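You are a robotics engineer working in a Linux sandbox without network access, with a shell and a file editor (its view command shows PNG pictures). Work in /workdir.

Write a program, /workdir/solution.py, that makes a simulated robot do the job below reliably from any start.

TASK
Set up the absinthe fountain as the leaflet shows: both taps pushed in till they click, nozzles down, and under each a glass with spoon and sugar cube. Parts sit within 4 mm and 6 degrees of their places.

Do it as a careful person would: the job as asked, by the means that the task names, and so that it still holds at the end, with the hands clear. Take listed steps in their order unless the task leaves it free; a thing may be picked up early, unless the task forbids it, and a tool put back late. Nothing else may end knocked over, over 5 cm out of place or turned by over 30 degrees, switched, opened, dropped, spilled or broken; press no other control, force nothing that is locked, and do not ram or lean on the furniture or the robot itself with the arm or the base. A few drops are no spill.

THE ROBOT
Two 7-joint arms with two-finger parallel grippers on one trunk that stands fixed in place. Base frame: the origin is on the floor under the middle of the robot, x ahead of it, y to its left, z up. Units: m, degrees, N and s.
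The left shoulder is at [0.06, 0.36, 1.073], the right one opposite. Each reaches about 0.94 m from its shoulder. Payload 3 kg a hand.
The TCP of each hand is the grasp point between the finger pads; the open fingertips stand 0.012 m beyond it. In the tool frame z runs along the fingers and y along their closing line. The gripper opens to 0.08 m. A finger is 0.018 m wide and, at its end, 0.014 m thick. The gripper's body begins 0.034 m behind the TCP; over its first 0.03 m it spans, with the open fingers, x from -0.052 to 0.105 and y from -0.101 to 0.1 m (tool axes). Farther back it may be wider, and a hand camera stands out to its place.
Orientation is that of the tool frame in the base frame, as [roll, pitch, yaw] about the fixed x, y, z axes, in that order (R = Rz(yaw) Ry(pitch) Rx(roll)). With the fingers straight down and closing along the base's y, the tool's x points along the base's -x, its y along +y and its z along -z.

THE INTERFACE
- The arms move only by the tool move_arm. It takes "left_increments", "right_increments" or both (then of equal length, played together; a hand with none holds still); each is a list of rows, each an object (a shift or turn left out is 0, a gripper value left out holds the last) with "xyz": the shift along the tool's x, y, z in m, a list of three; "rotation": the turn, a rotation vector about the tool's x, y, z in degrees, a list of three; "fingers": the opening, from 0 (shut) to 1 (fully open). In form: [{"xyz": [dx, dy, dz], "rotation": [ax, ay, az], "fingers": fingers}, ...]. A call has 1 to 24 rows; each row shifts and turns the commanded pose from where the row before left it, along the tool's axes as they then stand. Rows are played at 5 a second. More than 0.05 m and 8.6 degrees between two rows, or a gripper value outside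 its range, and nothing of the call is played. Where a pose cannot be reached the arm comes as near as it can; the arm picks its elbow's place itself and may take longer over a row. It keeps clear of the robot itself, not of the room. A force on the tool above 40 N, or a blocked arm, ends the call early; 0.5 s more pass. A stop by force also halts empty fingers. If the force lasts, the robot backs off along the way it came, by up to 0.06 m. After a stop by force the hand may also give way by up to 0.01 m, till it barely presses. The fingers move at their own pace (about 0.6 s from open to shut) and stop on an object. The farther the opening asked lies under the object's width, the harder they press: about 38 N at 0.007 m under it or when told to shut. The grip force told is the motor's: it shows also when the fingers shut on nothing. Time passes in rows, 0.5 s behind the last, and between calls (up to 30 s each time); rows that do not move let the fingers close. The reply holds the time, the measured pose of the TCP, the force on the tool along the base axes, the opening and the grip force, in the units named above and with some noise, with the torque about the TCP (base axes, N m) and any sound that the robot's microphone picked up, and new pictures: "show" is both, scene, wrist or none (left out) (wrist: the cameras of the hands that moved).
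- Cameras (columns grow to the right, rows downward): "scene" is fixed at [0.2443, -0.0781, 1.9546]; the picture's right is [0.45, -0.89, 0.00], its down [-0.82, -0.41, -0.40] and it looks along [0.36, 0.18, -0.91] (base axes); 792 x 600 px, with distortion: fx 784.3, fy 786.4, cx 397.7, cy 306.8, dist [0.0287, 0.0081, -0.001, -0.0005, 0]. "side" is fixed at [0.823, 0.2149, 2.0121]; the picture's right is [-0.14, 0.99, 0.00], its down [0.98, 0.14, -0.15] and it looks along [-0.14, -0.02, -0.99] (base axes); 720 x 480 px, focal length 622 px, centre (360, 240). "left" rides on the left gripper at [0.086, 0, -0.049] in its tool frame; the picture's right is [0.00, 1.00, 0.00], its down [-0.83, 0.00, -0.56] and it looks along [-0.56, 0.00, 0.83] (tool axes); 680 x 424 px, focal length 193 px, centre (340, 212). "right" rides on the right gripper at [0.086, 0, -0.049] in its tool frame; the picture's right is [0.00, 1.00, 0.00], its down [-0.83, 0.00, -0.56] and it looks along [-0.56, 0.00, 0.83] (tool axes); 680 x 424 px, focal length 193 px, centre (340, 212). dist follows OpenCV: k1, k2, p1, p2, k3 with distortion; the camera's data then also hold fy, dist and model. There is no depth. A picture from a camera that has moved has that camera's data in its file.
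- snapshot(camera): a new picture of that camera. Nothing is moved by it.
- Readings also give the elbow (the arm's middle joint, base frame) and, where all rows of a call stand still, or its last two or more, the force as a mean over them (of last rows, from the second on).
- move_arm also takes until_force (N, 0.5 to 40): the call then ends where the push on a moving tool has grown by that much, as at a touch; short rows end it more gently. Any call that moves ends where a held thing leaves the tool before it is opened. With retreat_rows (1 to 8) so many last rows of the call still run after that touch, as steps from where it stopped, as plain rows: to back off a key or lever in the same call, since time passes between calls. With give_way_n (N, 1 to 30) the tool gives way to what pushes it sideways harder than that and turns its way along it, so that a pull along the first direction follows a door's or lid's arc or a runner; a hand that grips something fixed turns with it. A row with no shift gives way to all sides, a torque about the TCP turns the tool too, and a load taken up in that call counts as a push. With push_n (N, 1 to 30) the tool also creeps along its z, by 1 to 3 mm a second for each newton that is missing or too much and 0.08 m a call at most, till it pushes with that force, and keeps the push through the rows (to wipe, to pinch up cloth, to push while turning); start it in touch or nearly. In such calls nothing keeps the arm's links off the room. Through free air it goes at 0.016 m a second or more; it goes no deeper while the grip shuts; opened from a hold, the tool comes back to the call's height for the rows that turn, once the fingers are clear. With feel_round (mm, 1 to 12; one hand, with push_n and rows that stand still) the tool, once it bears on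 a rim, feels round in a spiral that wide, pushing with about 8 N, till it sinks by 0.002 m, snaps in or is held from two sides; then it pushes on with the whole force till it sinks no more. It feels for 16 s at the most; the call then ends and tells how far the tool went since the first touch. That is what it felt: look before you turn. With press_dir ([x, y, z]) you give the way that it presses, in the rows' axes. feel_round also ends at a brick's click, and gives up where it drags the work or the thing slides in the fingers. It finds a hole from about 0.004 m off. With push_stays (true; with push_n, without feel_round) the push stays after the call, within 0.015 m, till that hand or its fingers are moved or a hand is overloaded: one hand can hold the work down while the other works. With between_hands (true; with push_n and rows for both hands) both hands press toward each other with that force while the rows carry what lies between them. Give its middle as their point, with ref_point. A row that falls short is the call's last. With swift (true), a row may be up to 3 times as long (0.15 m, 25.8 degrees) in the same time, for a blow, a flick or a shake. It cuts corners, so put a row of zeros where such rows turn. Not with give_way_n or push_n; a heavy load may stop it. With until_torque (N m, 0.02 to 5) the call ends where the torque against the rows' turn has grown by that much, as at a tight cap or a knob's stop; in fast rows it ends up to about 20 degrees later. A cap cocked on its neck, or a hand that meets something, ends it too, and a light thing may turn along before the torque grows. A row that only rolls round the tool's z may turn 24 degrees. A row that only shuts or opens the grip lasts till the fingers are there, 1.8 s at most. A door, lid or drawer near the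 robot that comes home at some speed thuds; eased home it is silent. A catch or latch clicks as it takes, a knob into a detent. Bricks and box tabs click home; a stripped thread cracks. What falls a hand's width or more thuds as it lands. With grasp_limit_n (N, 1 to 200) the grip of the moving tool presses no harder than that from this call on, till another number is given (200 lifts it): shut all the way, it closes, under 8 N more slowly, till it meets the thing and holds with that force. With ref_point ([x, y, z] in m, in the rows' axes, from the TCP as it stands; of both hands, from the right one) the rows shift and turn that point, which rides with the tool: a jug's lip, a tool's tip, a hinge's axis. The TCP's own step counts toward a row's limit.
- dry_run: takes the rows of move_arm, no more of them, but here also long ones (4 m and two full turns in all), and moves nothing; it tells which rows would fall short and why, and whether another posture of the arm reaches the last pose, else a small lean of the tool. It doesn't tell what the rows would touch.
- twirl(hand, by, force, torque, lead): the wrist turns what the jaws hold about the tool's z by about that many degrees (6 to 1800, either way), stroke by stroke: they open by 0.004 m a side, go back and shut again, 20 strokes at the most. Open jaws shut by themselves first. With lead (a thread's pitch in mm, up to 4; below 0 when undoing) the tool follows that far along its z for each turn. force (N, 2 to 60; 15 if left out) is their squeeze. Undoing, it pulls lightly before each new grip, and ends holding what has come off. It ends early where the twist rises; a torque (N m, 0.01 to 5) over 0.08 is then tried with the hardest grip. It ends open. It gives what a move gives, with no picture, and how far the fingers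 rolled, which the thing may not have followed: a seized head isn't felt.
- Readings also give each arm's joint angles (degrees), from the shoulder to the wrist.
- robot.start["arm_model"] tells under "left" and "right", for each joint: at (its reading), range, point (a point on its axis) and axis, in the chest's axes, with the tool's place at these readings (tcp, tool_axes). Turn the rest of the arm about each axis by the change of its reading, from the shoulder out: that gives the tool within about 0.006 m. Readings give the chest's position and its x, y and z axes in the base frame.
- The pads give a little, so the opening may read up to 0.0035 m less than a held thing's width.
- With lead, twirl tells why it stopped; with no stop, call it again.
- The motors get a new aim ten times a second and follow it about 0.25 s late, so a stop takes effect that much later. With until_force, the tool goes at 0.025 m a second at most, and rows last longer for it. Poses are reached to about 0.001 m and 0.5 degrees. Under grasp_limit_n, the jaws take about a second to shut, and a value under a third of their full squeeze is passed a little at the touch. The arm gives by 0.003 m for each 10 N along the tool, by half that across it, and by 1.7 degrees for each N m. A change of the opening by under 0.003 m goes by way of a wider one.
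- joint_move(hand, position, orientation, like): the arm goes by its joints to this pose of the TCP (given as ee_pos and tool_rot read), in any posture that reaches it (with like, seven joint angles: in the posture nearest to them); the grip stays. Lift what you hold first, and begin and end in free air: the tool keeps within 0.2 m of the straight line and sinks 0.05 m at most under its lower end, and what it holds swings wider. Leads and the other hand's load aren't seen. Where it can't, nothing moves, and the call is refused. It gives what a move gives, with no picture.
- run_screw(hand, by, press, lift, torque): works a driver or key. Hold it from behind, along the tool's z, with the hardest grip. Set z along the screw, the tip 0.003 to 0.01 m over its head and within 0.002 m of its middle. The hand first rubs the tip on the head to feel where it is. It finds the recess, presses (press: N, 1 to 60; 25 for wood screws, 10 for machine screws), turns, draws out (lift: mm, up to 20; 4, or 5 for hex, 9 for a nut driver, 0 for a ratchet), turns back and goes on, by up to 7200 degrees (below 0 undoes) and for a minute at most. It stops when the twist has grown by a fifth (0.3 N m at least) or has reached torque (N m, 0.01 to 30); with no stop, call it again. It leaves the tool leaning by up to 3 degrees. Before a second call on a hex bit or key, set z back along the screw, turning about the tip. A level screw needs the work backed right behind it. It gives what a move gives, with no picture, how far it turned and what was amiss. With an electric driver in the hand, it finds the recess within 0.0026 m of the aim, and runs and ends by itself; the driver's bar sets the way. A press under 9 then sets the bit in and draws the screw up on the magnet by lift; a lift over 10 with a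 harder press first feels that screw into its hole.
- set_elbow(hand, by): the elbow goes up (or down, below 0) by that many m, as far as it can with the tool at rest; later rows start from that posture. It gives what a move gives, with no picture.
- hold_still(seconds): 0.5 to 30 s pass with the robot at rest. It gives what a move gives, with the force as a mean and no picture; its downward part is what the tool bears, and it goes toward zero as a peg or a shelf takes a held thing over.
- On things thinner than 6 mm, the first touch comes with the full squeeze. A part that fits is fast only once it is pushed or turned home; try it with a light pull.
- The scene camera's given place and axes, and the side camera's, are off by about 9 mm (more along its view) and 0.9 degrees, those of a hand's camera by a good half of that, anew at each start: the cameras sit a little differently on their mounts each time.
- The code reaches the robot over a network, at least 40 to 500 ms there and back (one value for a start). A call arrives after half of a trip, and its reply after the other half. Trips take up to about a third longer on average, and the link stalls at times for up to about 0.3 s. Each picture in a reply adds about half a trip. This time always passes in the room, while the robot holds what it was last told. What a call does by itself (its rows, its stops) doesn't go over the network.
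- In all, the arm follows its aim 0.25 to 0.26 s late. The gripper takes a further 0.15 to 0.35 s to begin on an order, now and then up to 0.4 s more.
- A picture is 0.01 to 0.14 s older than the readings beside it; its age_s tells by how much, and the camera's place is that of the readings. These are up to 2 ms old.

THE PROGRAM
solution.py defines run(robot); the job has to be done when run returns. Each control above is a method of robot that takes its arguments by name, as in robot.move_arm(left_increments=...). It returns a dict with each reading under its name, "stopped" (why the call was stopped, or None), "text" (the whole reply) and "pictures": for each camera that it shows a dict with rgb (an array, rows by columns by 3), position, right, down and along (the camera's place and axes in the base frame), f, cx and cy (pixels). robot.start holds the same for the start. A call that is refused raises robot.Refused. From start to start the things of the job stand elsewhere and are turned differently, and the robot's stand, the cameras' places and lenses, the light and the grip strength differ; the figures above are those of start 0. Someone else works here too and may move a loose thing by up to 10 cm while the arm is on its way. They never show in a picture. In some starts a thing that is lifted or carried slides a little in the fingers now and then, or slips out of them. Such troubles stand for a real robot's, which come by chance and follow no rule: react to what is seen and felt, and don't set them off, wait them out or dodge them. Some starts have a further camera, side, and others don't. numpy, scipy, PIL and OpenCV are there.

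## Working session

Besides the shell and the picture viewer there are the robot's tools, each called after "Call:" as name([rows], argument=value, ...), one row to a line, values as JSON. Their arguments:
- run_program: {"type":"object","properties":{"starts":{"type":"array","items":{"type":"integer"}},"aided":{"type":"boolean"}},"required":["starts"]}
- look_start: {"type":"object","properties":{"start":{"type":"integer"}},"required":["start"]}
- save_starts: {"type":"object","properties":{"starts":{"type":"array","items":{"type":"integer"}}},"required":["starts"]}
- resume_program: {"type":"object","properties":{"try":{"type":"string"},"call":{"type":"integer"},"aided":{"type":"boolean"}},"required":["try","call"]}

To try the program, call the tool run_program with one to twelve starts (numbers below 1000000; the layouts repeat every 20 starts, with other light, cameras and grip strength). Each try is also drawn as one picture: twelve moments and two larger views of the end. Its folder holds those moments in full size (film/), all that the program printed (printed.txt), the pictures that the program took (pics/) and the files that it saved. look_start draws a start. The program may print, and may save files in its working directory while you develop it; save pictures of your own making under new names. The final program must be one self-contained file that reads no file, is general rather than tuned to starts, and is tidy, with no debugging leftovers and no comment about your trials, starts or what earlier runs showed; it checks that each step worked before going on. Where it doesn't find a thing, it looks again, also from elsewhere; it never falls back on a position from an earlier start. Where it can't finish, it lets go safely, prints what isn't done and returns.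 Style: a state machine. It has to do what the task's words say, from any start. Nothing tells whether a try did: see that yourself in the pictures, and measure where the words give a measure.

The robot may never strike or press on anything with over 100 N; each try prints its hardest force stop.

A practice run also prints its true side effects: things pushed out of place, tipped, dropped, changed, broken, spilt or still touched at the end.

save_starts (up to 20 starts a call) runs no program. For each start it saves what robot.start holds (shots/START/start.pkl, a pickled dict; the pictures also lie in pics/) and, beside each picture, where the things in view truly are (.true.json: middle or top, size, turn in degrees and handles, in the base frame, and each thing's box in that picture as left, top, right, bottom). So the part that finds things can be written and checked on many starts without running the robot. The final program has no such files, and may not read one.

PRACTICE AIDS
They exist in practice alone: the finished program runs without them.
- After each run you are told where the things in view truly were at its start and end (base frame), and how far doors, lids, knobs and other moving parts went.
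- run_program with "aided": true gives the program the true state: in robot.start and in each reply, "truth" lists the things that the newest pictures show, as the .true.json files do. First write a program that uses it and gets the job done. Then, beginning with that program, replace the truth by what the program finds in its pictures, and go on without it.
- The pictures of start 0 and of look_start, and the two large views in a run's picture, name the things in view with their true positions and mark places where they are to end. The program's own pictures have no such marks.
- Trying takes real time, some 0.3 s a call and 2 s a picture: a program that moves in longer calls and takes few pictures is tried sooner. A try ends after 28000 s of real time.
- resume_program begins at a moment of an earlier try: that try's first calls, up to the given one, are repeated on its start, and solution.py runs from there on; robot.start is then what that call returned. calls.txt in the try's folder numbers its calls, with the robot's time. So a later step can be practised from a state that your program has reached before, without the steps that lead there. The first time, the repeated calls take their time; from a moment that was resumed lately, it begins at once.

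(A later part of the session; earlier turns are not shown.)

```bash
cd /workdir; wc -l src/*.py; ls dev; ls
```

```text
   105 src/a_head.py
   273 src/b_parts.py
   248 src/c_vision.py
   131 src/d_survey.py
   144 src/d_tfind.py
   223 src/e_arm.py
   319 src/f_plan.py
   246 src/f_steps.py
   149 src/g_hand.py
   443 src/h_job.py
  2281 total
ba0.py
bench.py
clouds.pkl
dropbench.py
drops.py
dv.py
e1.py
e2.py
e3.py
e4.py
e5.py
falltest.py
findtest.py
findtest2.py
handov.py
iktest.py
kin0.py
lg.py
old
opt.py
ov1.py
plantest.py
rect.py
rescuetest.py
rightbench.py
rightsets.txt
room0.pkl
room1.pkl
room10.pkl
room11.pkl
room12.pkl
room13.pkl
room14.pkl
room15.pkl
room16.pkl
room17.pkl
room18.pkl
room19.pkl
room2.pkl
room4.pkl
room5.pkl
room6.pkl
room8.pkl
show.py
slipbench.py
slipsets.txt
spy.py
xlib.py
y1.py
y2.py
y3.py
y4.py
dev
geo.py
pics
runs
shots
solution.py
src
start0
truthlib.py
```

```bash
cd /workdir; cat src/a_head.py src/b_parts.py
```

```text
"""Set up the absinthe fountain as its leaflet shows.

The hand cameras are calibrated on a short survey of the table, and the parts
are found by fitting their outlines to the pictures. A state machine then takes
them in the leaflet's order: plan, look, grip, carry, seat, let go, check.
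Lengths are in metres, except for the shapes of the parts, which are in mm.
"""
import copy
import itertools
from dataclasses import dataclass, field, replace
from enum import Enum
from functools import cache, cached_property

import cv2
import numpy as np
from numpy.lib.stride_tricks import sliding_window_view
from scipy import ndimage
from scipy.optimize import least_squares
from scipy.spatial import ConvexHull
from scipy.spatial.distance import cdist
from scipy.spatial.transform import Rotation

MM = 1e-3
HANDS = ("left", "right")


# ---------------------------------------------------------------- poses

def pose(position=(0, 0, 0), turn=(0, 0, 0)):
    """A 4 x 4 pose from a position and a rotation vector in degrees."""
    result = np.eye(4)
    result[:3, :3] = Rotation.from_rotvec(turn, degrees=True).as_matrix()
    result[:3, 3] = position
    return result


def upright(position, yaw=0.0):
    return pose(position, (0, 0, yaw))


def tool_pose(position, azimuth=0.0, lean=0.0, flipped=False):
    """Fingers down, leaning toward the azimuth; the camera trails unless flipped."""
    down = np.diag([1.0, -1, -1, 1] if flipped else [-1.0, 1, -1, 1])
    return upright(position, azimuth) @ pose(turn=(0, -lean, 0)) @ down


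def shifted(frame, shift):
    result = frame.copy()
    result[..., :3, 3] += shift
    return result


def raised(frame, height):
    return shifted(frame, (0, 0, height))


def inverse(frame):
    return np.linalg.inv(frame)


def carry(frame, points):
    return points @ frame[:3, :3].T + frame[:3, 3]


def unit(vectors):
    return vectors / np.maximum(np.linalg.norm(vectors, axis=-1, keepdims=True), 1e-12)


def wrap(angle, period=360.0):
    return (angle + period / 2) % period - period / 2


def yaw_of(frame):
    return np.degrees(np.arctan2(frame[1, 0], frame[0, 0]))


def tilt_of(frame):
    return np.degrees(np.arctan2(np.hypot(*frame[:2, 2]), frame[2, 2]))


def turn_between(first, second):
    """The rotation vector (degrees, base axes) that takes one pose to another."""
    return Rotation.from_matrix(second[:3, :3] @ first[:3, :3].T).as_rotvec(degrees=True)


def gap(first, second):
    """Distance and angle between two poses."""
    return np.linalg.norm(second[:3, 3] - first[:3, 3]), np.linalg.norm(turn_between(first, second))


def nudged(frame, shift, turn):
    """A pose shifted along the base axes and turned about its own origin."""
    result = pose(frame[:3, 3] + shift, turn)
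    result[:3, :3] = result[:3, :3] @ frame[:3, :3]
    return result


def between(first, second, count):
    """Evenly spaced poses after the first, up to the second."""
    shares = np.arange(1, count + 1)[:, None] / count
    frames = shifted(np.tile(first, (count, 1, 1)), shares * (second[:3, 3] - first[:3, 3]))
    frames[:, :3, :3] = Rotation.from_rotvec(shares * turn_between(first, second), degrees=True).as_matrix() @ first[:3, :3]
    return frames


# ---------------------------------------------------------------- shapes of the parts

def lathe(profile, x=0.0, sides=40):
    """Corners of a solid turned about a vertical axis, from (radius, height) pairs."""
    angles = np.linspace(0, 2 * np.pi, sides, endpoint=False)
    return np.array([(x + r * np.cos(a), r * np.sin(a), z) for r, z in profile for a in angles])


def spindle(profile, z=0.0, sides=24):
    """The same about a level axis along x, from (radius, x) pairs."""
    return lathe(profile, sides=sides)[:, [2, 1, 0]] + (0, 0, z)


def block(layers, x=0.0, y=0.0, corner=0.0):
    """Corners of a stack of rectangles, from (half length, half width, height) layers."""
    arc = np.linspace(0, np.pi / 2, 9 if corner else 1)
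    return np.array([(x + sx * (a - corner + corner * np.cos(t)), y + sy * (b - corner + corner * np.sin(t)), z)
                     for a, b, z in layers for t in arc for sx in (-1, 1) for sy in (-1, 1)])


def slab(half_length, half_width, height, corners):
    """Corners of a slab whose two ends are rounded by different radii."""
    layers = [(half_length, half_width, 0), (half_length, half_width, height)]
    first, second = (block(layers, corner=corner) for corner in corners)
    return np.vstack([first[first[:, 0] < 0], second[second[:, 0] > 0]])


def plate(outline, thickness):
    """Corners of a flat piece that is symmetric about the x axis."""
    return np.array([(x, side * y, z) for x, y in outline for side in (-1, 1) for z in (0, thickness)])


class Piece:
    """A convex piece with sample points along its edges.

    Its weight says how well those edges show; with none it only hides what is behind it.
    """

    def __init__(self, corners, weight=1.0, hides=True):
        corners = np.unique(corners.round(6), axis=0) * MM
        hull = ConvexHull(corners)
        self.corners, self.hides = corners, hides
        self.planes = np.unique(hull.equations.round(6), axis=0)
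        self.middle = corners.mean(0)
        self.reach = np.linalg.norm(corners - self.middle, axis=1).max()
        rows = []
        for face, k in itertools.product(range(len(hull.simplices)), range(3)):
            other = hull.neighbors[face, k]
            normals = hull.equations[[face, other], :3]
            if other < face or normals[0] @ normals[1] > 0.9999 or not weight:
                continue
            start, end = corners[np.delete(hull.simplices[face], k)]
            length = np.linalg.norm(end - start)
            count = int(np.ceil(length / (1.6 * MM)))
            for share in (np.arange(count) + 0.5) / count:
                rows.append(np.r_[start + share * (end - start), (end - start) / count, normals.ravel(), weight])
        self.samples = np.array(rows).reshape(-1, 13)

    def covers(self, points, eye, margin):
        """Which of the points lie behind this piece, grown by the margin, for an eye."""
        sight = unit(points - eye)
        near = np.linalg.norm(np.cross(sight, self.middle - eye), axis=1) < self.reach + margin
        outside = points[near] @ self.planes[:, :3].T + self.planes[:, 3] - margin
        slope = (eye - points[near]) @ self.planes[:, :3].T
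        crossing = -outside / np.where(np.abs(slope) < 1e-9, 1e-9, slope)
        enter = np.where(slope < 0, crossing, 0).max(1, initial=0)
        leave = np.where(slope >= 0, crossing, 1).min(1, initial=1)
        near[near] = enter < leave
        return near


def hoop(radius, z, x=0.0, weight=1.0):
    """Edge samples of a level circle that shows from every side."""
    count = int(2 * np.pi * radius / 1.6)
    points = lathe([(radius, z)], x, count) * MM
    steps = (np.roll(points, -1, 0) - np.roll(points, 1, 0)) / 2
    return np.c_[points, steps, np.tile((0, 0, 1, 0, 0, -1, weight), (count, 1))]


def bead(radius, z, half_width, half_height, x=0.0, weight=1.0):
    """Edge samples of a level ring with an oval section, which shows only its outline."""
    found = []
    for angle in np.radians(np.arange(0, 360, 30)):
        samples = hoop(radius + half_width * np.cos(angle), z + half_height * np.sin(angle), x, weight)
        outward = unit(np.cross(samples[:, 3:6], (0, 0, 1)))
        for columns, face in ((slice(6, 9), angle - np.pi / 12), (slice(9, 12), angle + np.pi / 12)):
            samples[:, columns] = unit(outward * np.cos(face) / half_width + (0, 0, np.sin(face) / half_height))
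        found.append(samples)
    return np.vstack(found)


@dataclass(eq=False)
class Kind:
    """What all parts of one kind share.

    period:  the turn after which it looks the same (0 for a round part)
    guises:  into how many turns that are hard to tell apart the period divides
    stands:  the heights over the table at which its origin may be found
    level:   the height of the level edges by which it is searched for
    convincing: the score from which a find is believed
    plausible:  the match from which it is taken to be where it was expected
    tint:    the colour that it has at its marks
    falls:   the (tilt, turn about its own axis) pairs at which it may lie after a fall
    bulk:    (x, half length, half width, corner radius, bottom, top) prisms to keep clear of
    """
    name: str
    pieces: list
    period: float
    level: float
    bulk: list
    hoops: list = field(default_factory=list)
    tint: str = ""
    marks: list = field(default_factory=list)
    stands: tuple = (0,)
    guises: int = 1
    convincing: float = 0.24
    plausible: float = 0.17
    falls: list = field(default_factory=list)

    def __post_init__(self):
        self.samples = np.vstack([piece.samples for piece in self.pieces] + self.hoops)
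        self.corners = np.vstack([piece.corners for piece in self.pieces] + [ring[::40, :3] for ring in self.hoops])
        self.marks = np.array(self.marks) * MM
        self.middle = (self.corners.min(0) + self.corners.max(0)) / 2
        self.reach = np.linalg.norm(self.corners - self.middle, axis=1).max()

    def resting(self, tilt, turn):
        """Its pose when it lies on the level zero, turned about its own axis and then tilted toward x."""
        frame = pose(turn=(0, tilt, 0)) @ upright((0, 0, 0), turn)
        return raised(frame, -self.lowest(frame))

    def lowest(self, frame):
        return carry(frame, self.samples[:, :3])[:, 2].min()

    def covers(self, points, eye, margin):
        hidden = np.zeros(len(points), bool)
        for piece in self.pieces:
            if piece.hides:
                hidden[~hidden] = piece.covers(points[~hidden], eye, margin)
        return hidden

    def outline(self, eye):
        """Points, steps along the edge and weights of the edges that an eye sees."""
        points, first, second = self.samples[:, :3], self.samples[:, 6:9], self.samples[:, 9:12]
        faces_first = np.einsum("ij,ij->i", eye - points, first) > 0
        faces_second = np.einsum("ij,ij->i", eye - points, second) > 0
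        rim = faces_first != faces_second
        crease = faces_first & faces_second & (np.einsum("ij,ij->i", first, second) < 0.65)
        shown = np.flatnonzero(rim | crease)
        shown = shown[~self.covers(points[shown], eye, -0.3 * MM)]
        return points[shown], self.samples[shown, 3:6], self.samples[shown, 12] * np.where(rim[shown], 1, 0.5)


def prism_distance(points, half_x, half_y, corner, bottom, top):
    dx, dy = np.abs(points[..., 0]) - half_x + corner, np.abs(points[..., 1]) - half_y + corner
    flat = np.hypot(np.maximum(dx, 0), np.maximum(dy, 0)) + np.minimum(np.maximum(dx, dy), 0) - corner
    dz = np.maximum(bottom - points[..., 2], points[..., 2] - top)
    return np.hypot(np.maximum(flat, 0), np.maximum(dz, 0)) + np.minimum(np.maximum(flat, dz), 0)


def column(radius, bottom, top, x=0.0):
    return x, radius, radius, radius, bottom, top


RING = 97.0         # from the middle of the base to a glass, and to the nozzle above it
SOCKET_HEIGHT = 58.6

BASE = Kind(
    "base",
    [Piece(slab(145, 65, 16, (32, 50)), 0.4), Piece(block([(11.5, 7, 16), (11.5, 7, 35), (9, 4.5, 40)]))],
    period=360, guises=2, convincing=0.29, level=16, bulk=[(0, 145, 65, 32, 0, 18), (0, 12, 7, 0, 16, 40)],
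    hoops=[hoop(radius, 18, x) for radius in (30.5, 34) for x in (-RING, RING)],
    tint="green", marks=[(x, y, 16) for x in (-120, -45, 45, 120) for y in (-45, 45)])
STEM = Kind(
    "stem",
    [Piece(lathe([(27, 0), (18, 28), (9, 37)])), Piece(lathe([(9, 37), (8.5, 111)])),
     Piece(lathe([(9, 70), (12, 77), (9, 84)])), Piece(lathe([(8.5, 111), (20, 122), (20, 125)])),
     Piece(block([(11, 6.5, 125), (11, 6.5, 142), (9.5, 5, 145)]), 2)],
    period=180, guises=9, level=125,
    bulk=[column(27, 0, 35), column(12, 35, 112), column(20, 112, 125), (0, 11, 7, 0, 125, 145)],
    tint="brass", marks=[(0, 0, 137)], falls=[(93, 0)])
GLOBE = Kind(
    "globe",
    [Piece(lathe([(26, 0), (21.8, 24.8)]), 0.5),
     Piece(lathe([(21.8, 24.8), (44.8, 37), (50, 46), (50, 86.8), (42.4, 103.2), (27.8, 123)]), 0.4, hides=False),
     Piece(lathe([(29, 125), (29, 135.4)]))]
    + [Piece(spindle([(9, side * 50.8), (9, side * 65.2)], 57), 4) for side in (-1, 1)],
    period=180, level=135,
    bulk=[column(26, 0, 26), column(42, 26, 36), column(50, 36, 102), column(41, 102, 115), column(30, 115, 135),
          (0, 66, 9, 0, 48, 66)],
    tint="brass", marks=[(side * 58, 0, SOCKET_HEIGHT) for side in (-1, 1)], falls=[(62, 90), (90, 90)])
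BASKET = Kind(
    "basket",
    [Piece(lathe([(19, 0), (24, 7), (24, 65)])), Piece(lathe([(28.5, 65), (28.5, 77)]))],
    period=0, level=77, bulk=[column(24, 0, 65), column(29, 65, 77)], hoops=[hoop(22.5, 77)],
    tint="pale", marks=[(x, y, 40) for x, y in ((-12, 0), (12, 0), (0, -12), (0, 12))], falls=[(86, 0)])
LID = Kind(
    "lid",
    [Piece(lathe([(20, 0), (21, 7)]), 0.5), Piece(lathe([(30, 7), (30, 10), (18, 16), (4, 19)])),
     Piece(lathe([(4, 19), (4, 26)])), Piece(lathe([(5, 26), (8.5, 29), (8.5, 38), (4.5, 43)]), 2)],
    period=0, level=10, bulk=[column(21, 0, 7), column(30, 7, 14), column(18, 14, 19), column(9, 19, 43)],
    tint="brass", marks=[(0, 0, 34)], falls=[(125, 0)])
GLASS = Kind(
    "glass",
    [Piece(lathe([(14.5, 50), (28.2, 94)]), 0.8), Piece(lathe([(12, 24), (18.7, 31.5), (18.7, 42), (14.5, 50)]), 0.5)],
    period=0, level=96, plausible=0.12,
    bulk=[column(27, 0, 5), column(20, 5, 62), column(25, 62, 80), column(30, 80, 99)],
    hoops=[bead(28.5, 96, 1.8, 2.2), bead(26, 3.5, 1.3, 2)],
    tint="green", marks=lathe([(28.5, 97), (26, 4)], sides=12), falls=[(88, 0), (11, 0)])
SPOON = Kind(
    "spoon",
    [Piece(plate([(46, 0), (28, 12.5), (8, 17.5), (-18, 17), (-40, 4)], 2)),
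     Piece(plate([(-28, 4), (-97, 5), (-102, 0)], 2))],
    period=360, level=2, stands=(17, 0), convincing=0.38, plausible=0.22,
    bulk=[(2, 44, 18, 17, 0, 2), (-70, 32, 5, 0, 0, 2)],
    tint="pale", marks=[(x, 0, 2) for x in (-78, -53, -21, -1, 19)], falls=[(tilt, 0) for tilt in (-12, -6, 6, 12)])
CUBE = Kind(
    "cube", [Piece(block([(7.8, 7.8, 0.4), (7.8, 7.8, 16)]))],
    period=90, level=16, stands=(0, 4), convincing=0.38, bulk=[(0, 8, 8, 0, 0, 16)], tint="pale", marks=[(0, 0, 12)])
TAP = Kind(
    "tap",
    [Piece(lathe([(7.5, -9), (7.5, 9.25)], sides=24)),
     Piece(block([(2.5, 5, 12), (2.5, 11.5, 20.75), (2.5, 11.5, 29.25)]), 1.5),
     Piece(spindle([(8.5, 8.5), (8.5, 30.5)], sides=6)),
     Piece(spindle([(4.6, 31.5), (4.6, 40.5), (3, 43.5)])),
     Piece(lathe([(3.2, -28.5), (3.2, -10)], sides=24))],
    period=360, level=4, stands=(36,),
    bulk=[column(8, -10, 11), (0, 3, 12, 0, 11, 29), (19, 12.5, 7, 0, -8, 8), (37, 6.5, 5, 0, -5, 5),
          column(4, -30, -10)],
    tint="brass", marks=[(x, 0, 0) for x in (0, 12, 24, 36)] + [(0, 0, -15), (0, 0, -25)],
    falls=[(tilt, turn) for tilt, step in ((30, 60), (56, 30), (82, 30), (120, 30), (147, 45)) for turn in range(0, 360, step)])
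TAP_BLOCK = Kind(
    "tap block", [Piece(block([(85, 32, 0), (85, 32, 26)]))],
    period=180, level=26, convincing=0.37, bulk=[(0, 85, 32, 0, 0, 26)],
    tint="wood", marks=[(x, y, 26) for x in (-75, -20, 20, 75) for y in (-22, 22)])
SPOON_REST = Kind(
    "spoon rest",
    [Piece(block([(55, 40, 0), (55, 40, 4)]))] + [Piece(block([(55, 4, 4), (55, 4, 17)], y=y)) for y in (-34, 34)],
    period=180, level=17, bulk=[(0, 55, 40, 0, 0, 17)],
    tint="wood", marks=[(x, y, 10) for x in (-8, 8) for y in (-34, -15, 15, 34)])
DISH = Kind(
    "dish", [Piece(block([(62.5, 32.5, 0), (62.5, 32.5, 9)], corner=10), hides=False)],
    period=180, level=9, bulk=[(0, 63, 33, 0, 0, 11)],
    tint="dark", marks=[(x, y, 5) for x in (-45, 0, 45) for y in (-18, 18)])

FINGER = Kind(
    "finger",
    [Piece(block([(9, 7, -9), (9, 7, 12)], y=7), 0),
     Piece(np.vstack([block([(9, 6, -5)], y=9), block([(11, 9, -34)], y=18)]), 0)],
    period=360, level=0, bulk=[])


@dataclass(eq=False)
class Part:
    kind: Kind
    frame: np.ndarray
    placed: bool = False

    @property
    def position(self):
        return self.frame[:3, 3]

    @property
    def toppled(self):
        return tilt_of(self.frame) > 20

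    def distance(self, points):
        """How far points are outside its bulk."""
        local = (points - self.position) @ self.frame[:3, :3] / MM
        x, *shapes = np.array(self.kind.bulk, float).T[..., None]
        return prism_distance(local - x[..., None] * (1, 0, 0), *shapes).min(0) * MM
```

```bash
cd /workdir; cat src/c_vision.py src/d_survey.py
```

```text
# ---------------------------------------------------------------- seeing

CAMERA_MOUNT = np.array([[0, -0.8272, -0.5619, 0.0861],
                         [1, 0, 0, 0],
                         [0, -0.5619, 0.8272, -0.0495],
                         [0, 0, 0, 1]])
CAMERA_MOUNT[:3, :3] = Rotation.from_matrix(CAMERA_MOUNT[:3, :3]).as_matrix()


def sample(image, pixels):
    """Bilinear samples of an image at an array of (column, row) positions."""
    flat = pixels.reshape(-1, 2).astype(np.float32)
    padded = np.pad(flat, ((0, -len(flat) % 256 + 256), (0, 0))).reshape(-1, 256, 2)
    values = cv2.remap(image, padded, None, cv2.INTER_LINEAR, borderMode=cv2.BORDER_REPLICATE)
    return values.reshape(-1, *image.shape[2:])[:len(flat)].reshape(pixels.shape[:-1] + image.shape[2:])


class View:
    """One picture of a hand camera, with the place of the camera and of the hand."""

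    def __init__(self, hand, picture, tool, opening, correction, load=None):
        self.hand, self.rgb, self.tool, self.opening, self.load = hand, picture["rgb"], tool, opening, load
        self.focal = picture["f"]
        self.centre = np.array([picture["cx"], picture["cy"]]) - 0.5
        self.frame = tool @ CAMERA_MOUNT @ correction
        colour = self.colour
        shade = colour.mean(2, keepdims=True)
        stressed = shade + 2 * (colour - shade)
        light = cv2.GaussianBlur(shade, (0, 0), 5)[..., None] + 25
        self.slopes = [cv2.Sobel(stressed, cv2.CV_32F, *order, scale=0.125) / light for order in ((1, 0), (0, 1))]

    @property
    def eye(self):
        return self.frame[:3, 3]

    @property
    def colour(self):
        return cv2.GaussianBlur(self.rgb.astype(np.float32), (0, 0), 0.6)

    def showing(self, other):
        """This view with the edges of another picture of the same camera."""
        view = copy.copy(self)
        view.slopes = other.slopes
        return view

    def moved_to(self, tool):
        """The same camera on the hand at another pose, to tell what it would see."""
        view, change = copy.copy(self), tool @ inverse(self.tool)
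        view.tool, view.frame = tool, change @ self.frame
        view.load = self.load and Part(self.load.kind, change @ self.load.frame)
        return view

    @cached_property
    def open_sight(self):
        """A picture that is 0 where the hand itself is in the way, else 1."""
        height, width = self.rgb.shape[:2]
        pixels = np.stack(np.meshgrid(np.arange(1.5, width, 4), np.arange(1.5, height, 4)), -1)
        hidden = self.hidden(self.eye + self.rays(pixels.reshape(-1, 2)), []).reshape(pixels.shape[:2])
        return cv2.resize(np.float32(~ndimage.binary_dilation(hidden)), (width, height))

    @cached_property
    def tints(self):
        """How well each pixel fits each tint, from 0 to 255, taking the table as grey."""
        shade = self.colour.mean(2)
        hues = self.colour / (shade[..., None] + 5)
        bright = (shade > np.percentile(shade, 60)) & (shade < 250) & (self.open_sight > 0.5)
        red, green, blue = np.moveaxis(hues / np.median(hues[bright], axis=0), -1, 0)
        contrast = np.log((shade + 10) / (cv2.medianBlur(shade.astype(np.uint8), 41) + 10.0))
        found = {"brass": (green - blue - 0.2) * 4, "green": (green - red - 0.05) * 6, "wood": (red - blue - 0.2) * 5,
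                 "pale": (contrast - 0.05) * 5, "dark": (-contrast - 0.1) * 4}
        return {name: np.uint8(255 * np.clip(image, 0, 1)) for name, image in found.items()}

    def grain(self):
        """The products of the slopes, averaged over the colours."""
        u, v = self.slopes
        return [cv2.transform(product, np.full((1, 3), 1 / 3)) for product in (u * u, u * v, v * v)]

    @cached_property
    def edge_field(self):
        """For each pixel: how much an edge stands out there, times the cosine and sine of twice its normal's angle."""
        uu, uv, vv = self.grain()
        strength = np.sqrt(uu + vv) + 1e-6
        doubled = np.dstack([uu - vv, 2 * uv]) * (self.open_sight / strength / (strength + 0.04))[..., None]
        return cv2.GaussianBlur(doubled, (0, 0), 1.5) - cv2.GaussianBlur(doubled, (0, 0), 6)

    def project(self, points):
        """Pixels of points, and whether they lie in the picture."""
        local = (points - self.eye) @ self.frame[:3, :3]
        pixels = self.centre + self.focal * local[..., :2] / np.maximum(local[..., 2:], 1e-3)
        limit = np.array(self.rgb.shape[1::-1]) - 4
        return pixels, (local[..., 2] > 0.01) & (pixels > 3).all(-1) & (pixels < limit).all(-1)

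    def rays(self, pixels):
        local = np.c_[(pixels - self.centre) / self.focal, np.ones(len(pixels))]
        return unit(local @ self.frame[:3, :3].T)

    def fingers(self):
        return [Part(FINGER, self.tool @ upright((0, 0, 0), yaw) @ pose((0, self.opening / 2, 0))) for yaw in (0, 180)]

    def hidden(self, points, others):
        """Which points are behind other parts, the fingers or the gripper's body."""
        local = carry(inverse(self.tool), points)
        eye = carry(inverse(self.tool), self.eye)
        hidden = (local[:, 2] - eye[2]) < 0.17 * (eye[0] - local[:, 0])
        sight = unit(points - self.eye)
        for part in self.fingers() + list(others):
            middle = carry(part.frame, part.kind.middle) - self.eye
            near = ~hidden & (np.linalg.norm(np.cross(sight, middle), axis=1) < part.kind.reach + 2 * MM)
            if near.any():
                back = inverse(part.frame)
                margin = 1.2 * MM if part.kind is FINGER else 0.3 * MM
                hidden[near] = part.kind.covers(carry(back, points[near]), carry(back, self.eye), margin)
        return hidden

    def edge_strength(self, pixels, normals):
        """The change of colour across an edge with these normals, less that along it."""
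        gx, gy = (sample(slope, pixels) for slope in self.slopes)
        nx, ny = normals[..., :1], normals[..., 1:]
        across = np.sqrt(((gx * nx + gy * ny) ** 2).mean(-1))
        along = np.sqrt(((gx * ny - gy * nx) ** 2).mean(-1))
        return np.maximum(across - along, 0)


class Edges:
    """The outline of a part in some views, and the edges of the pictures on both sides of it."""

    STEP = 0.5

    def __init__(self, kind, frame, views, others, span):
        self.offsets = np.arange(-span, span + self.STEP / 2, self.STEP)
        found = [self.in_view(kind, frame, view, others) for view in views]
        self.strength, self.motion, self.weights = (np.concatenate(column) for column in zip(*found))
        self.votes = self.strength / (self.strength + 0.04)

    def in_view(self, kind, frame, view, others):
        points, steps, weights = kind.outline(carry(inverse(frame), view.eye))
        points, steps = carry(frame, points), steps @ frame[:3, :3].T
        pixels, inside = view.project(points)
        along = view.project(points + steps)[0] - pixels
        lengths = np.linalg.norm(along, axis=1)
        keep = np.flatnonzero(inside)
        stride = max(1, int(1.5 / np.median(lengths[keep]))) if len(keep) else 1
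        keep = keep[::stride]
        load = [view.load] if view.load and view.load.kind is not kind else []
        keep = keep[~view.hidden(points[keep], [*others, *load])]
        points, pixels = points[keep], pixels[keep]
        normals = unit(along[keep])[:, ::-1] * (1, -1)
        strength = view.edge_strength(pixels[:, None] + self.offsets[:, None] * normals[:, None], normals[:, None])
        depth = (points - view.eye) @ view.frame[:3, 2]
        slant = np.einsum("ij,ij->i", normals, pixels - view.centre)
        by_shift = (np.c_[view.focal * normals, -slant] / depth[:, None]) @ view.frame[:3, :3].T
        by_turn = np.radians(np.cross(points - frame[:3, 3], by_shift))
        return strength, np.c_[by_shift * MM, by_turn], weights[keep] * np.minimum(lengths[keep], 4) * stride

    def support(self, moves):
        """How well the pictures bear out the outline after each of these moves (mm, degrees)."""
        if len(moves) > 500:
            return np.concatenate([self.support(some) for some in np.array_split(moves, len(moves) // 400 + 1)])
        index = np.rint((moves @ self.motion.T - self.offsets[0]) / self.STEP).astype(int)
        votes = self.votes[np.arange(len(self.votes)), np.clip(index, 0, len(self.offsets) - 1)]
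        return np.where((index >= 0) & (index < len(self.offsets)), votes, self.votes.mean()) @ self.weights

    def match(self):
        """From 0 to 1: how much more edge there is on the outline than beside it."""
        on = self.votes[:, np.abs(self.offsets) <= 0.5].max(1)
        beside = self.votes[:, np.abs(self.offsets) >= 2.5].mean(1)
        return (on - beside) @ self.weights / (self.weights.sum() + 15)

    def peaks(self, expected, width):
        """The offset of the likeliest edge at each sample, and the trust in it."""
        middle = self.strength[:, 1:-1]
        tops = (middle >= self.strength[:, :-2]) & (middle > self.strength[:, 2:])
        nearness = np.exp(-0.5 * ((self.offsets[1:-1] - expected[:, None]) / width) ** 2)
        merit = tops * self.votes[:, 1:-1] * nearness
        rows, best = np.arange(len(merit)), merit.argmax(1)
        before, top, after = (self.strength[rows, best + k] for k in range(3))
        fraction = np.clip(0.5 * (before - after) / np.minimum(before - 2 * top + after, -1e-9), -0.5, 0.5)
        return self.offsets[best + 1] + self.STEP * fraction, merit[rows, best] * self.weights

    def settle(self, freedom, start):
        """The move, as shares of the freedoms, that lays the outline on the nearest edges."""
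        motion, shares = self.motion @ freedom.T, start
        for width in (1.5, 1.2, 1.0, 0.8, 0.8):
            offsets, trust = self.peaks(motion @ shares, width)
            information = motion.T @ (trust[:, None] * motion) + 2 * np.eye(len(shares))
            shares = np.linalg.solve(information, motion.T @ (trust * offsets) + 2 * start)
        return shares


def swing(frame, point, turn):
    """The move (mm, degrees) that turns a pose about a point."""
    return np.r_[np.cross(np.radians(turn), frame[:3, 3] - point) / MM, turn]


def level_moves(kind, frame, shift, turn):
    """The moves (mm, degrees) of a part on a level plane."""
    moves = [[shift, 0, 0, 0, 0, 0], [0, shift, 0, 0, 0, 0]]
    if tilt_of(frame) > 0.01:
        return np.array(moves + [swing(frame, carry(frame, kind.middle), (0, 0, turn))])
    return np.array(moves + [[0, 0, 0, 0, 0, turn]] * bool(kind.period))


def all_moves(kind, frame, shift, turn):
    """The moves of a part that may rest in any way."""
    axes = frame[:3, :3].T[:3 if kind.period else 2]
    return np.vstack([np.diag((shift, shift, 3, 0, 0, 0))[:3], [swing(frame, carry(frame, kind.middle), turn * axis) for axis in axes]])


def fit(kind, frame, views, others, freedom, span=12):
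    """Move a part within its freedoms onto the edges; gives its pose and the match."""
    def moved(frame, shares):
        move = shares @ freedom
        return nudged(frame, move[:3] * MM, move[3:])

    edges = Edges(kind, frame, views, others, span)
    if edges.weights.sum() < 10:
        return frame, 0.0
    trials = np.array(list(itertools.product(np.linspace(-1, 1, 7 if len(freedom) < 5 else 5), repeat=len(freedom))))
    best = trials[np.argmax(edges.support(trials @ freedom) * (1 - 0.02 * (trials ** 2).sum(1)))]
    frame = moved(frame, best)
    for _ in range(2):
        edges = Edges(kind, frame, views, others, 5)
        if edges.weights.sum() < 10:
            return frame, 0.0
        frame = moved(frame, edges.settle(freedom, np.zeros(len(freedom))))
    return frame, Edges(kind, frame, views, others, 5).match()


def held_pose(first, later):
    """The held part's pose in the tool frame, by how its edges have slid from a first picture to later ones."""
    kind, frame, tool = first.load.kind, first.load.frame, first.tool
    freedom = np.array([np.r_[6 * tool[:3, 0], 0, 0, 0], np.r_[6 * tool[:3, 2], 0, 0, 0], swing(frame, tool[:3, 3], 5 * tool[:3, 1])]
                       + [np.r_[0, 0, 0, 12 * frame[:3, 0]]] * (kind is TAP))
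    edges = Edges(kind, frame, [first], [], 3)
    pattern = edges.votes - edges.votes.mean(1, keepdims=True)
    votes = np.mean([Edges(kind, frame, [first.showing(view)], [], 23).votes for view in later], axis=0)
    likeness = np.einsum("ijk,ik->ij", sliding_window_view(votes, pattern.shape[1], 1), pattern)
    edges.votes = ndimage.gaussian_filter1d(likeness, 0.7) / ((pattern ** 2).sum(1) @ edges.weights + 1e-6)
    edges.offsets = np.linspace(-20, 20, likeness.shape[1])
    best = np.zeros(len(freedom))
    for size in (1, 0.3, 0.1):
        trials = best + size * np.array(list(itertools.product(np.linspace(-1, 1, 7), repeat=len(freedom))))
        best = trials[np.argmax(edges.support(trials @ freedom) - 0.03 * (trials ** 2).sum(1))]
    move = best @ freedom
    slid, unmoved = edges.support(np.array([move, 0 * move]))
    return inverse(tool) @ (nudged(frame, move[:3] * MM, move[3:]) if slid > unmoved + 0.25 else frame)


# ---------------------------------------------------------------- calibrating the cameras, measuring the room

def matched_features(views):
    """For each pair of views: their numbers and the pixels of what both show."""
    sift, found = cv2.SIFT_create(contrastThreshold=0.01), []
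    for view in views:
        points, looks = sift.detectAndCompute(cv2.cvtColor(view.rgb, cv2.COLOR_RGB2GRAY), None)
        found.append((np.array([point.pt for point in points]) - 0.25, np.sqrt(looks / looks.sum(1, keepdims=True))))
    pairs = []
    for i, j in itertools.combinations(range(len(views)), 2):
        nearest = cv2.BFMatcher().knnMatch(found[i][1], found[j][1], 2)
        indices = np.array([(a.queryIdx, a.trainIdx) for a, b in nearest if a.distance < 0.8 * b.distance], int)
        first, second = (found[k][0][column] for k, column in zip((i, j), indices.reshape(-1, 2).T))
        moved = np.linalg.norm(first - second, axis=1) > 3
        pairs.append((i, j, first[moved], second[moved]))
    return pairs


def ray_misses(first, second, first_pixels, second_pixels):
    """By how many pixels the rays through matched features miss each other."""
    a, b = first.rays(first_pixels), second.rays(second_pixels)
    baseline = second.eye - first.eye
    normal_a, normal_b = np.cross(baseline, b), np.cross(a, baseline)
    slopes = [normal @ view.frame[:3, :2] * (rays @ view.frame[:3, 2:3]) / view.focal
              for normal, rays, view in ((normal_a, a, first), (normal_b, b, second))]
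    return np.einsum("ij,ij->i", a, normal_a) / np.linalg.norm(np.hstack(slopes), axis=1)


def calibrate(views):
    """Find how each camera really sits on its hand; gives the corrections and a cloud of points."""
    def corrections(values):
        return {hand: pose(row[:3] * MM, row[3:]) for hand, row in zip(HANDS, values.reshape(2, 6))}

    def misses(values):
        by_hand = corrections(values)
        for view in views:
            view.frame = view.tool @ CAMERA_MOUNT @ by_hand[view.hand]
        return [ray_misses(views[i], views[j], a, b) for i, j, a, b in pairs]

    pairs, values = matched_features(views), np.zeros(12)
    spread = np.tile((20, 20, 20, 2, 2, 2), 2)
    for limit in (10, 4, 1.5, 1.0):
        pairs = [(i, j, a[abs(miss) < limit], b[abs(miss) < limit]) for (i, j, a, b), miss in zip(pairs, misses(values))]
        pairs = [pair for pair in pairs if len(pair[2]) >= 8]
        values = least_squares(lambda trial: np.concatenate(misses(trial) + [trial / spread]), values,
                               loss="cauchy", f_scale=limit / 4).x
    misses(values)
    cloud = []
    for i, j, first_pixels, second_pixels in pairs:
        a, b = views[i].rays(first_pixels), views[j].rays(second_pixels)
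        normal = np.cross(a, b)
        size = np.einsum("ij,ij->i", normal, normal)
        reach = np.einsum("ij,ij->i", np.cross(views[j].eye - views[i].eye, b), normal) / np.maximum(size, 1e-9)
        cloud.append((views[i].eye + reach[:, None] * a)[(size > 0.03) & (reach > 0.05) & (reach < 0.8)])
    return corrections(values), np.vstack(cloud)


def table_height(cloud):
    """The lowest level at which points lie far and wide."""
    points, levels = cloud[(cloud[:, 2] > 0.5) & (cloud[:, 0] > 0.4)], np.arange(0.5, 1.1, MM)
    spread = np.array([len(np.unique(np.rint(points[np.abs(points[:, 2] - level) < 2 * MM, :2] / 0.04), axis=0))
                       for level in levels])
    lowest = np.argmax(spread > 0.4 * spread.max())
    level = levels[lowest + np.argmax(spread[lowest:lowest + 8])]
    for _ in range(2):
        level = np.median(points[np.abs(points[:, 2] - level) < 3 * MM, 2])
    return float(level)


def leaflet_pose(cloud, table):
    """The middle of the largest steep plane of points; its z axis faces the robot."""
    points, random = cloud[cloud[:, 2] > table + 0.02], np.random.default_rng(0)
    trios = points[random.integers(len(points), size=(300, 3))]
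    normals = unit(np.cross(trios[:, 1] - trios[:, 0], trios[:, 2] - trios[:, 0]))
    close = np.abs(normals @ points.T - np.einsum("ij,ij->i", normals, trios[:, 0])[:, None]) < 3 * MM
    points = points[close[np.argmax(close.sum(1) * (np.abs(normals[:, 0]) > 0.5))]]
    normal = np.linalg.svd(points - points.mean(0), full_matrices=False)[2][2]
    normal *= -np.sign(normal[0])
    across = unit(np.cross(normal, (0, 0, 1)))
    frame = pose(points.mean(0))
    frame[:3, :3] = np.transpose([np.cross(across, normal), across, normal])
    sideways = np.percentile(carry(inverse(frame), points)[:, 1], (1, 99)).mean()
    return frame @ pose(((table - frame[2, 3]) / frame[2, 0] + 0.15, sideways, 0))


class TopView:
    """The pictures laid onto a level plane: what lies at that height comes out alike in all of them."""

    def __init__(self, views, height, low, high, cell=1.5 * MM):
        self.views = views
        self.xs, self.ys = (np.arange(a, b, cell, dtype=np.float32) for a, b in zip(low, high))
        self.maps, weights = [], []
        for view in views:
            frame = view.frame.astype(np.float32)
            sight = self.xs[:, None] - frame[0, 3], self.ys - frame[1, 3], np.float32(height) - frame[2, 3]
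            right, down, depth = (sum(a * b for a, b in zip(sight, axis)) for axis in frame[:3, :3].T)
            scale = np.float32(view.focal) / np.maximum(depth, 1e-3)
            self.maps.append((right * scale + np.float32(view.centre[0]), down * scale + np.float32(view.centre[1])))
            weights.append(cv2.remap(view.open_sight, *self.maps[-1], cv2.INTER_LINEAR) * (depth > 0.01)
                           * max(-sight[2], 0) / sum(part ** 2 for part in sight) ** 1.25)
        self.weights = np.array(weights) / (sum(weights) + 2)

    def tint(self, name):
        return sum(weight * cv2.remap(view.tints[name], *maps, cv2.INTER_LINEAR)
                   for view, maps, weight in zip(self.views, self.maps, self.weights)) / 255

    def edges(self):
        """Complex numbers that hold how clear an edge is and twice the angle of its normal."""
        total = 0
        for view, maps, weight in zip(self.views, self.maps, self.weights):
            uu, uv, vv = (cv2.remap(product, *maps, cv2.INTER_LINEAR) for product in view.grain())
            u, v = (np.gradient(grid, axis=0) + 1j * np.gradient(grid, axis=1) for grid in maps)
            size = uu * np.abs(u) ** 2 + 2 * uv * (u * v.conj()).real + vv * np.abs(v) ** 2
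            strength = np.sqrt(uu + vv)
            total += (uu * u * u + 2 * uv * u * v + vv * v * v) * (weight * strength / (strength + 0.04) / (size + 1e-9))
        return total


def measure_room(views, cloud):
    def clearest(places, strength, low, high):
        return float(places[np.argmax(ndimage.uniform_filter1d(strength, 3) * (places > low) * (places < high))])

    table = table_height(cloud)
    leaflet = leaflet_pose(cloud, table)
    back = carry(leaflet, np.array([-0.15, 0, 0]))[0]
    top = TopView(views, table, (0.3, -0.8), (back, 1.0))
    edges = top.edges().real
    return Room(table, clearest(top.xs, edges.mean(1), 0.3, back - 0.25), back,
                clearest(top.ys, -edges.mean(0), -0.8, -0.1), clearest(top.ys, -edges.mean(0), 0.4, 1.0), leaflet)
```

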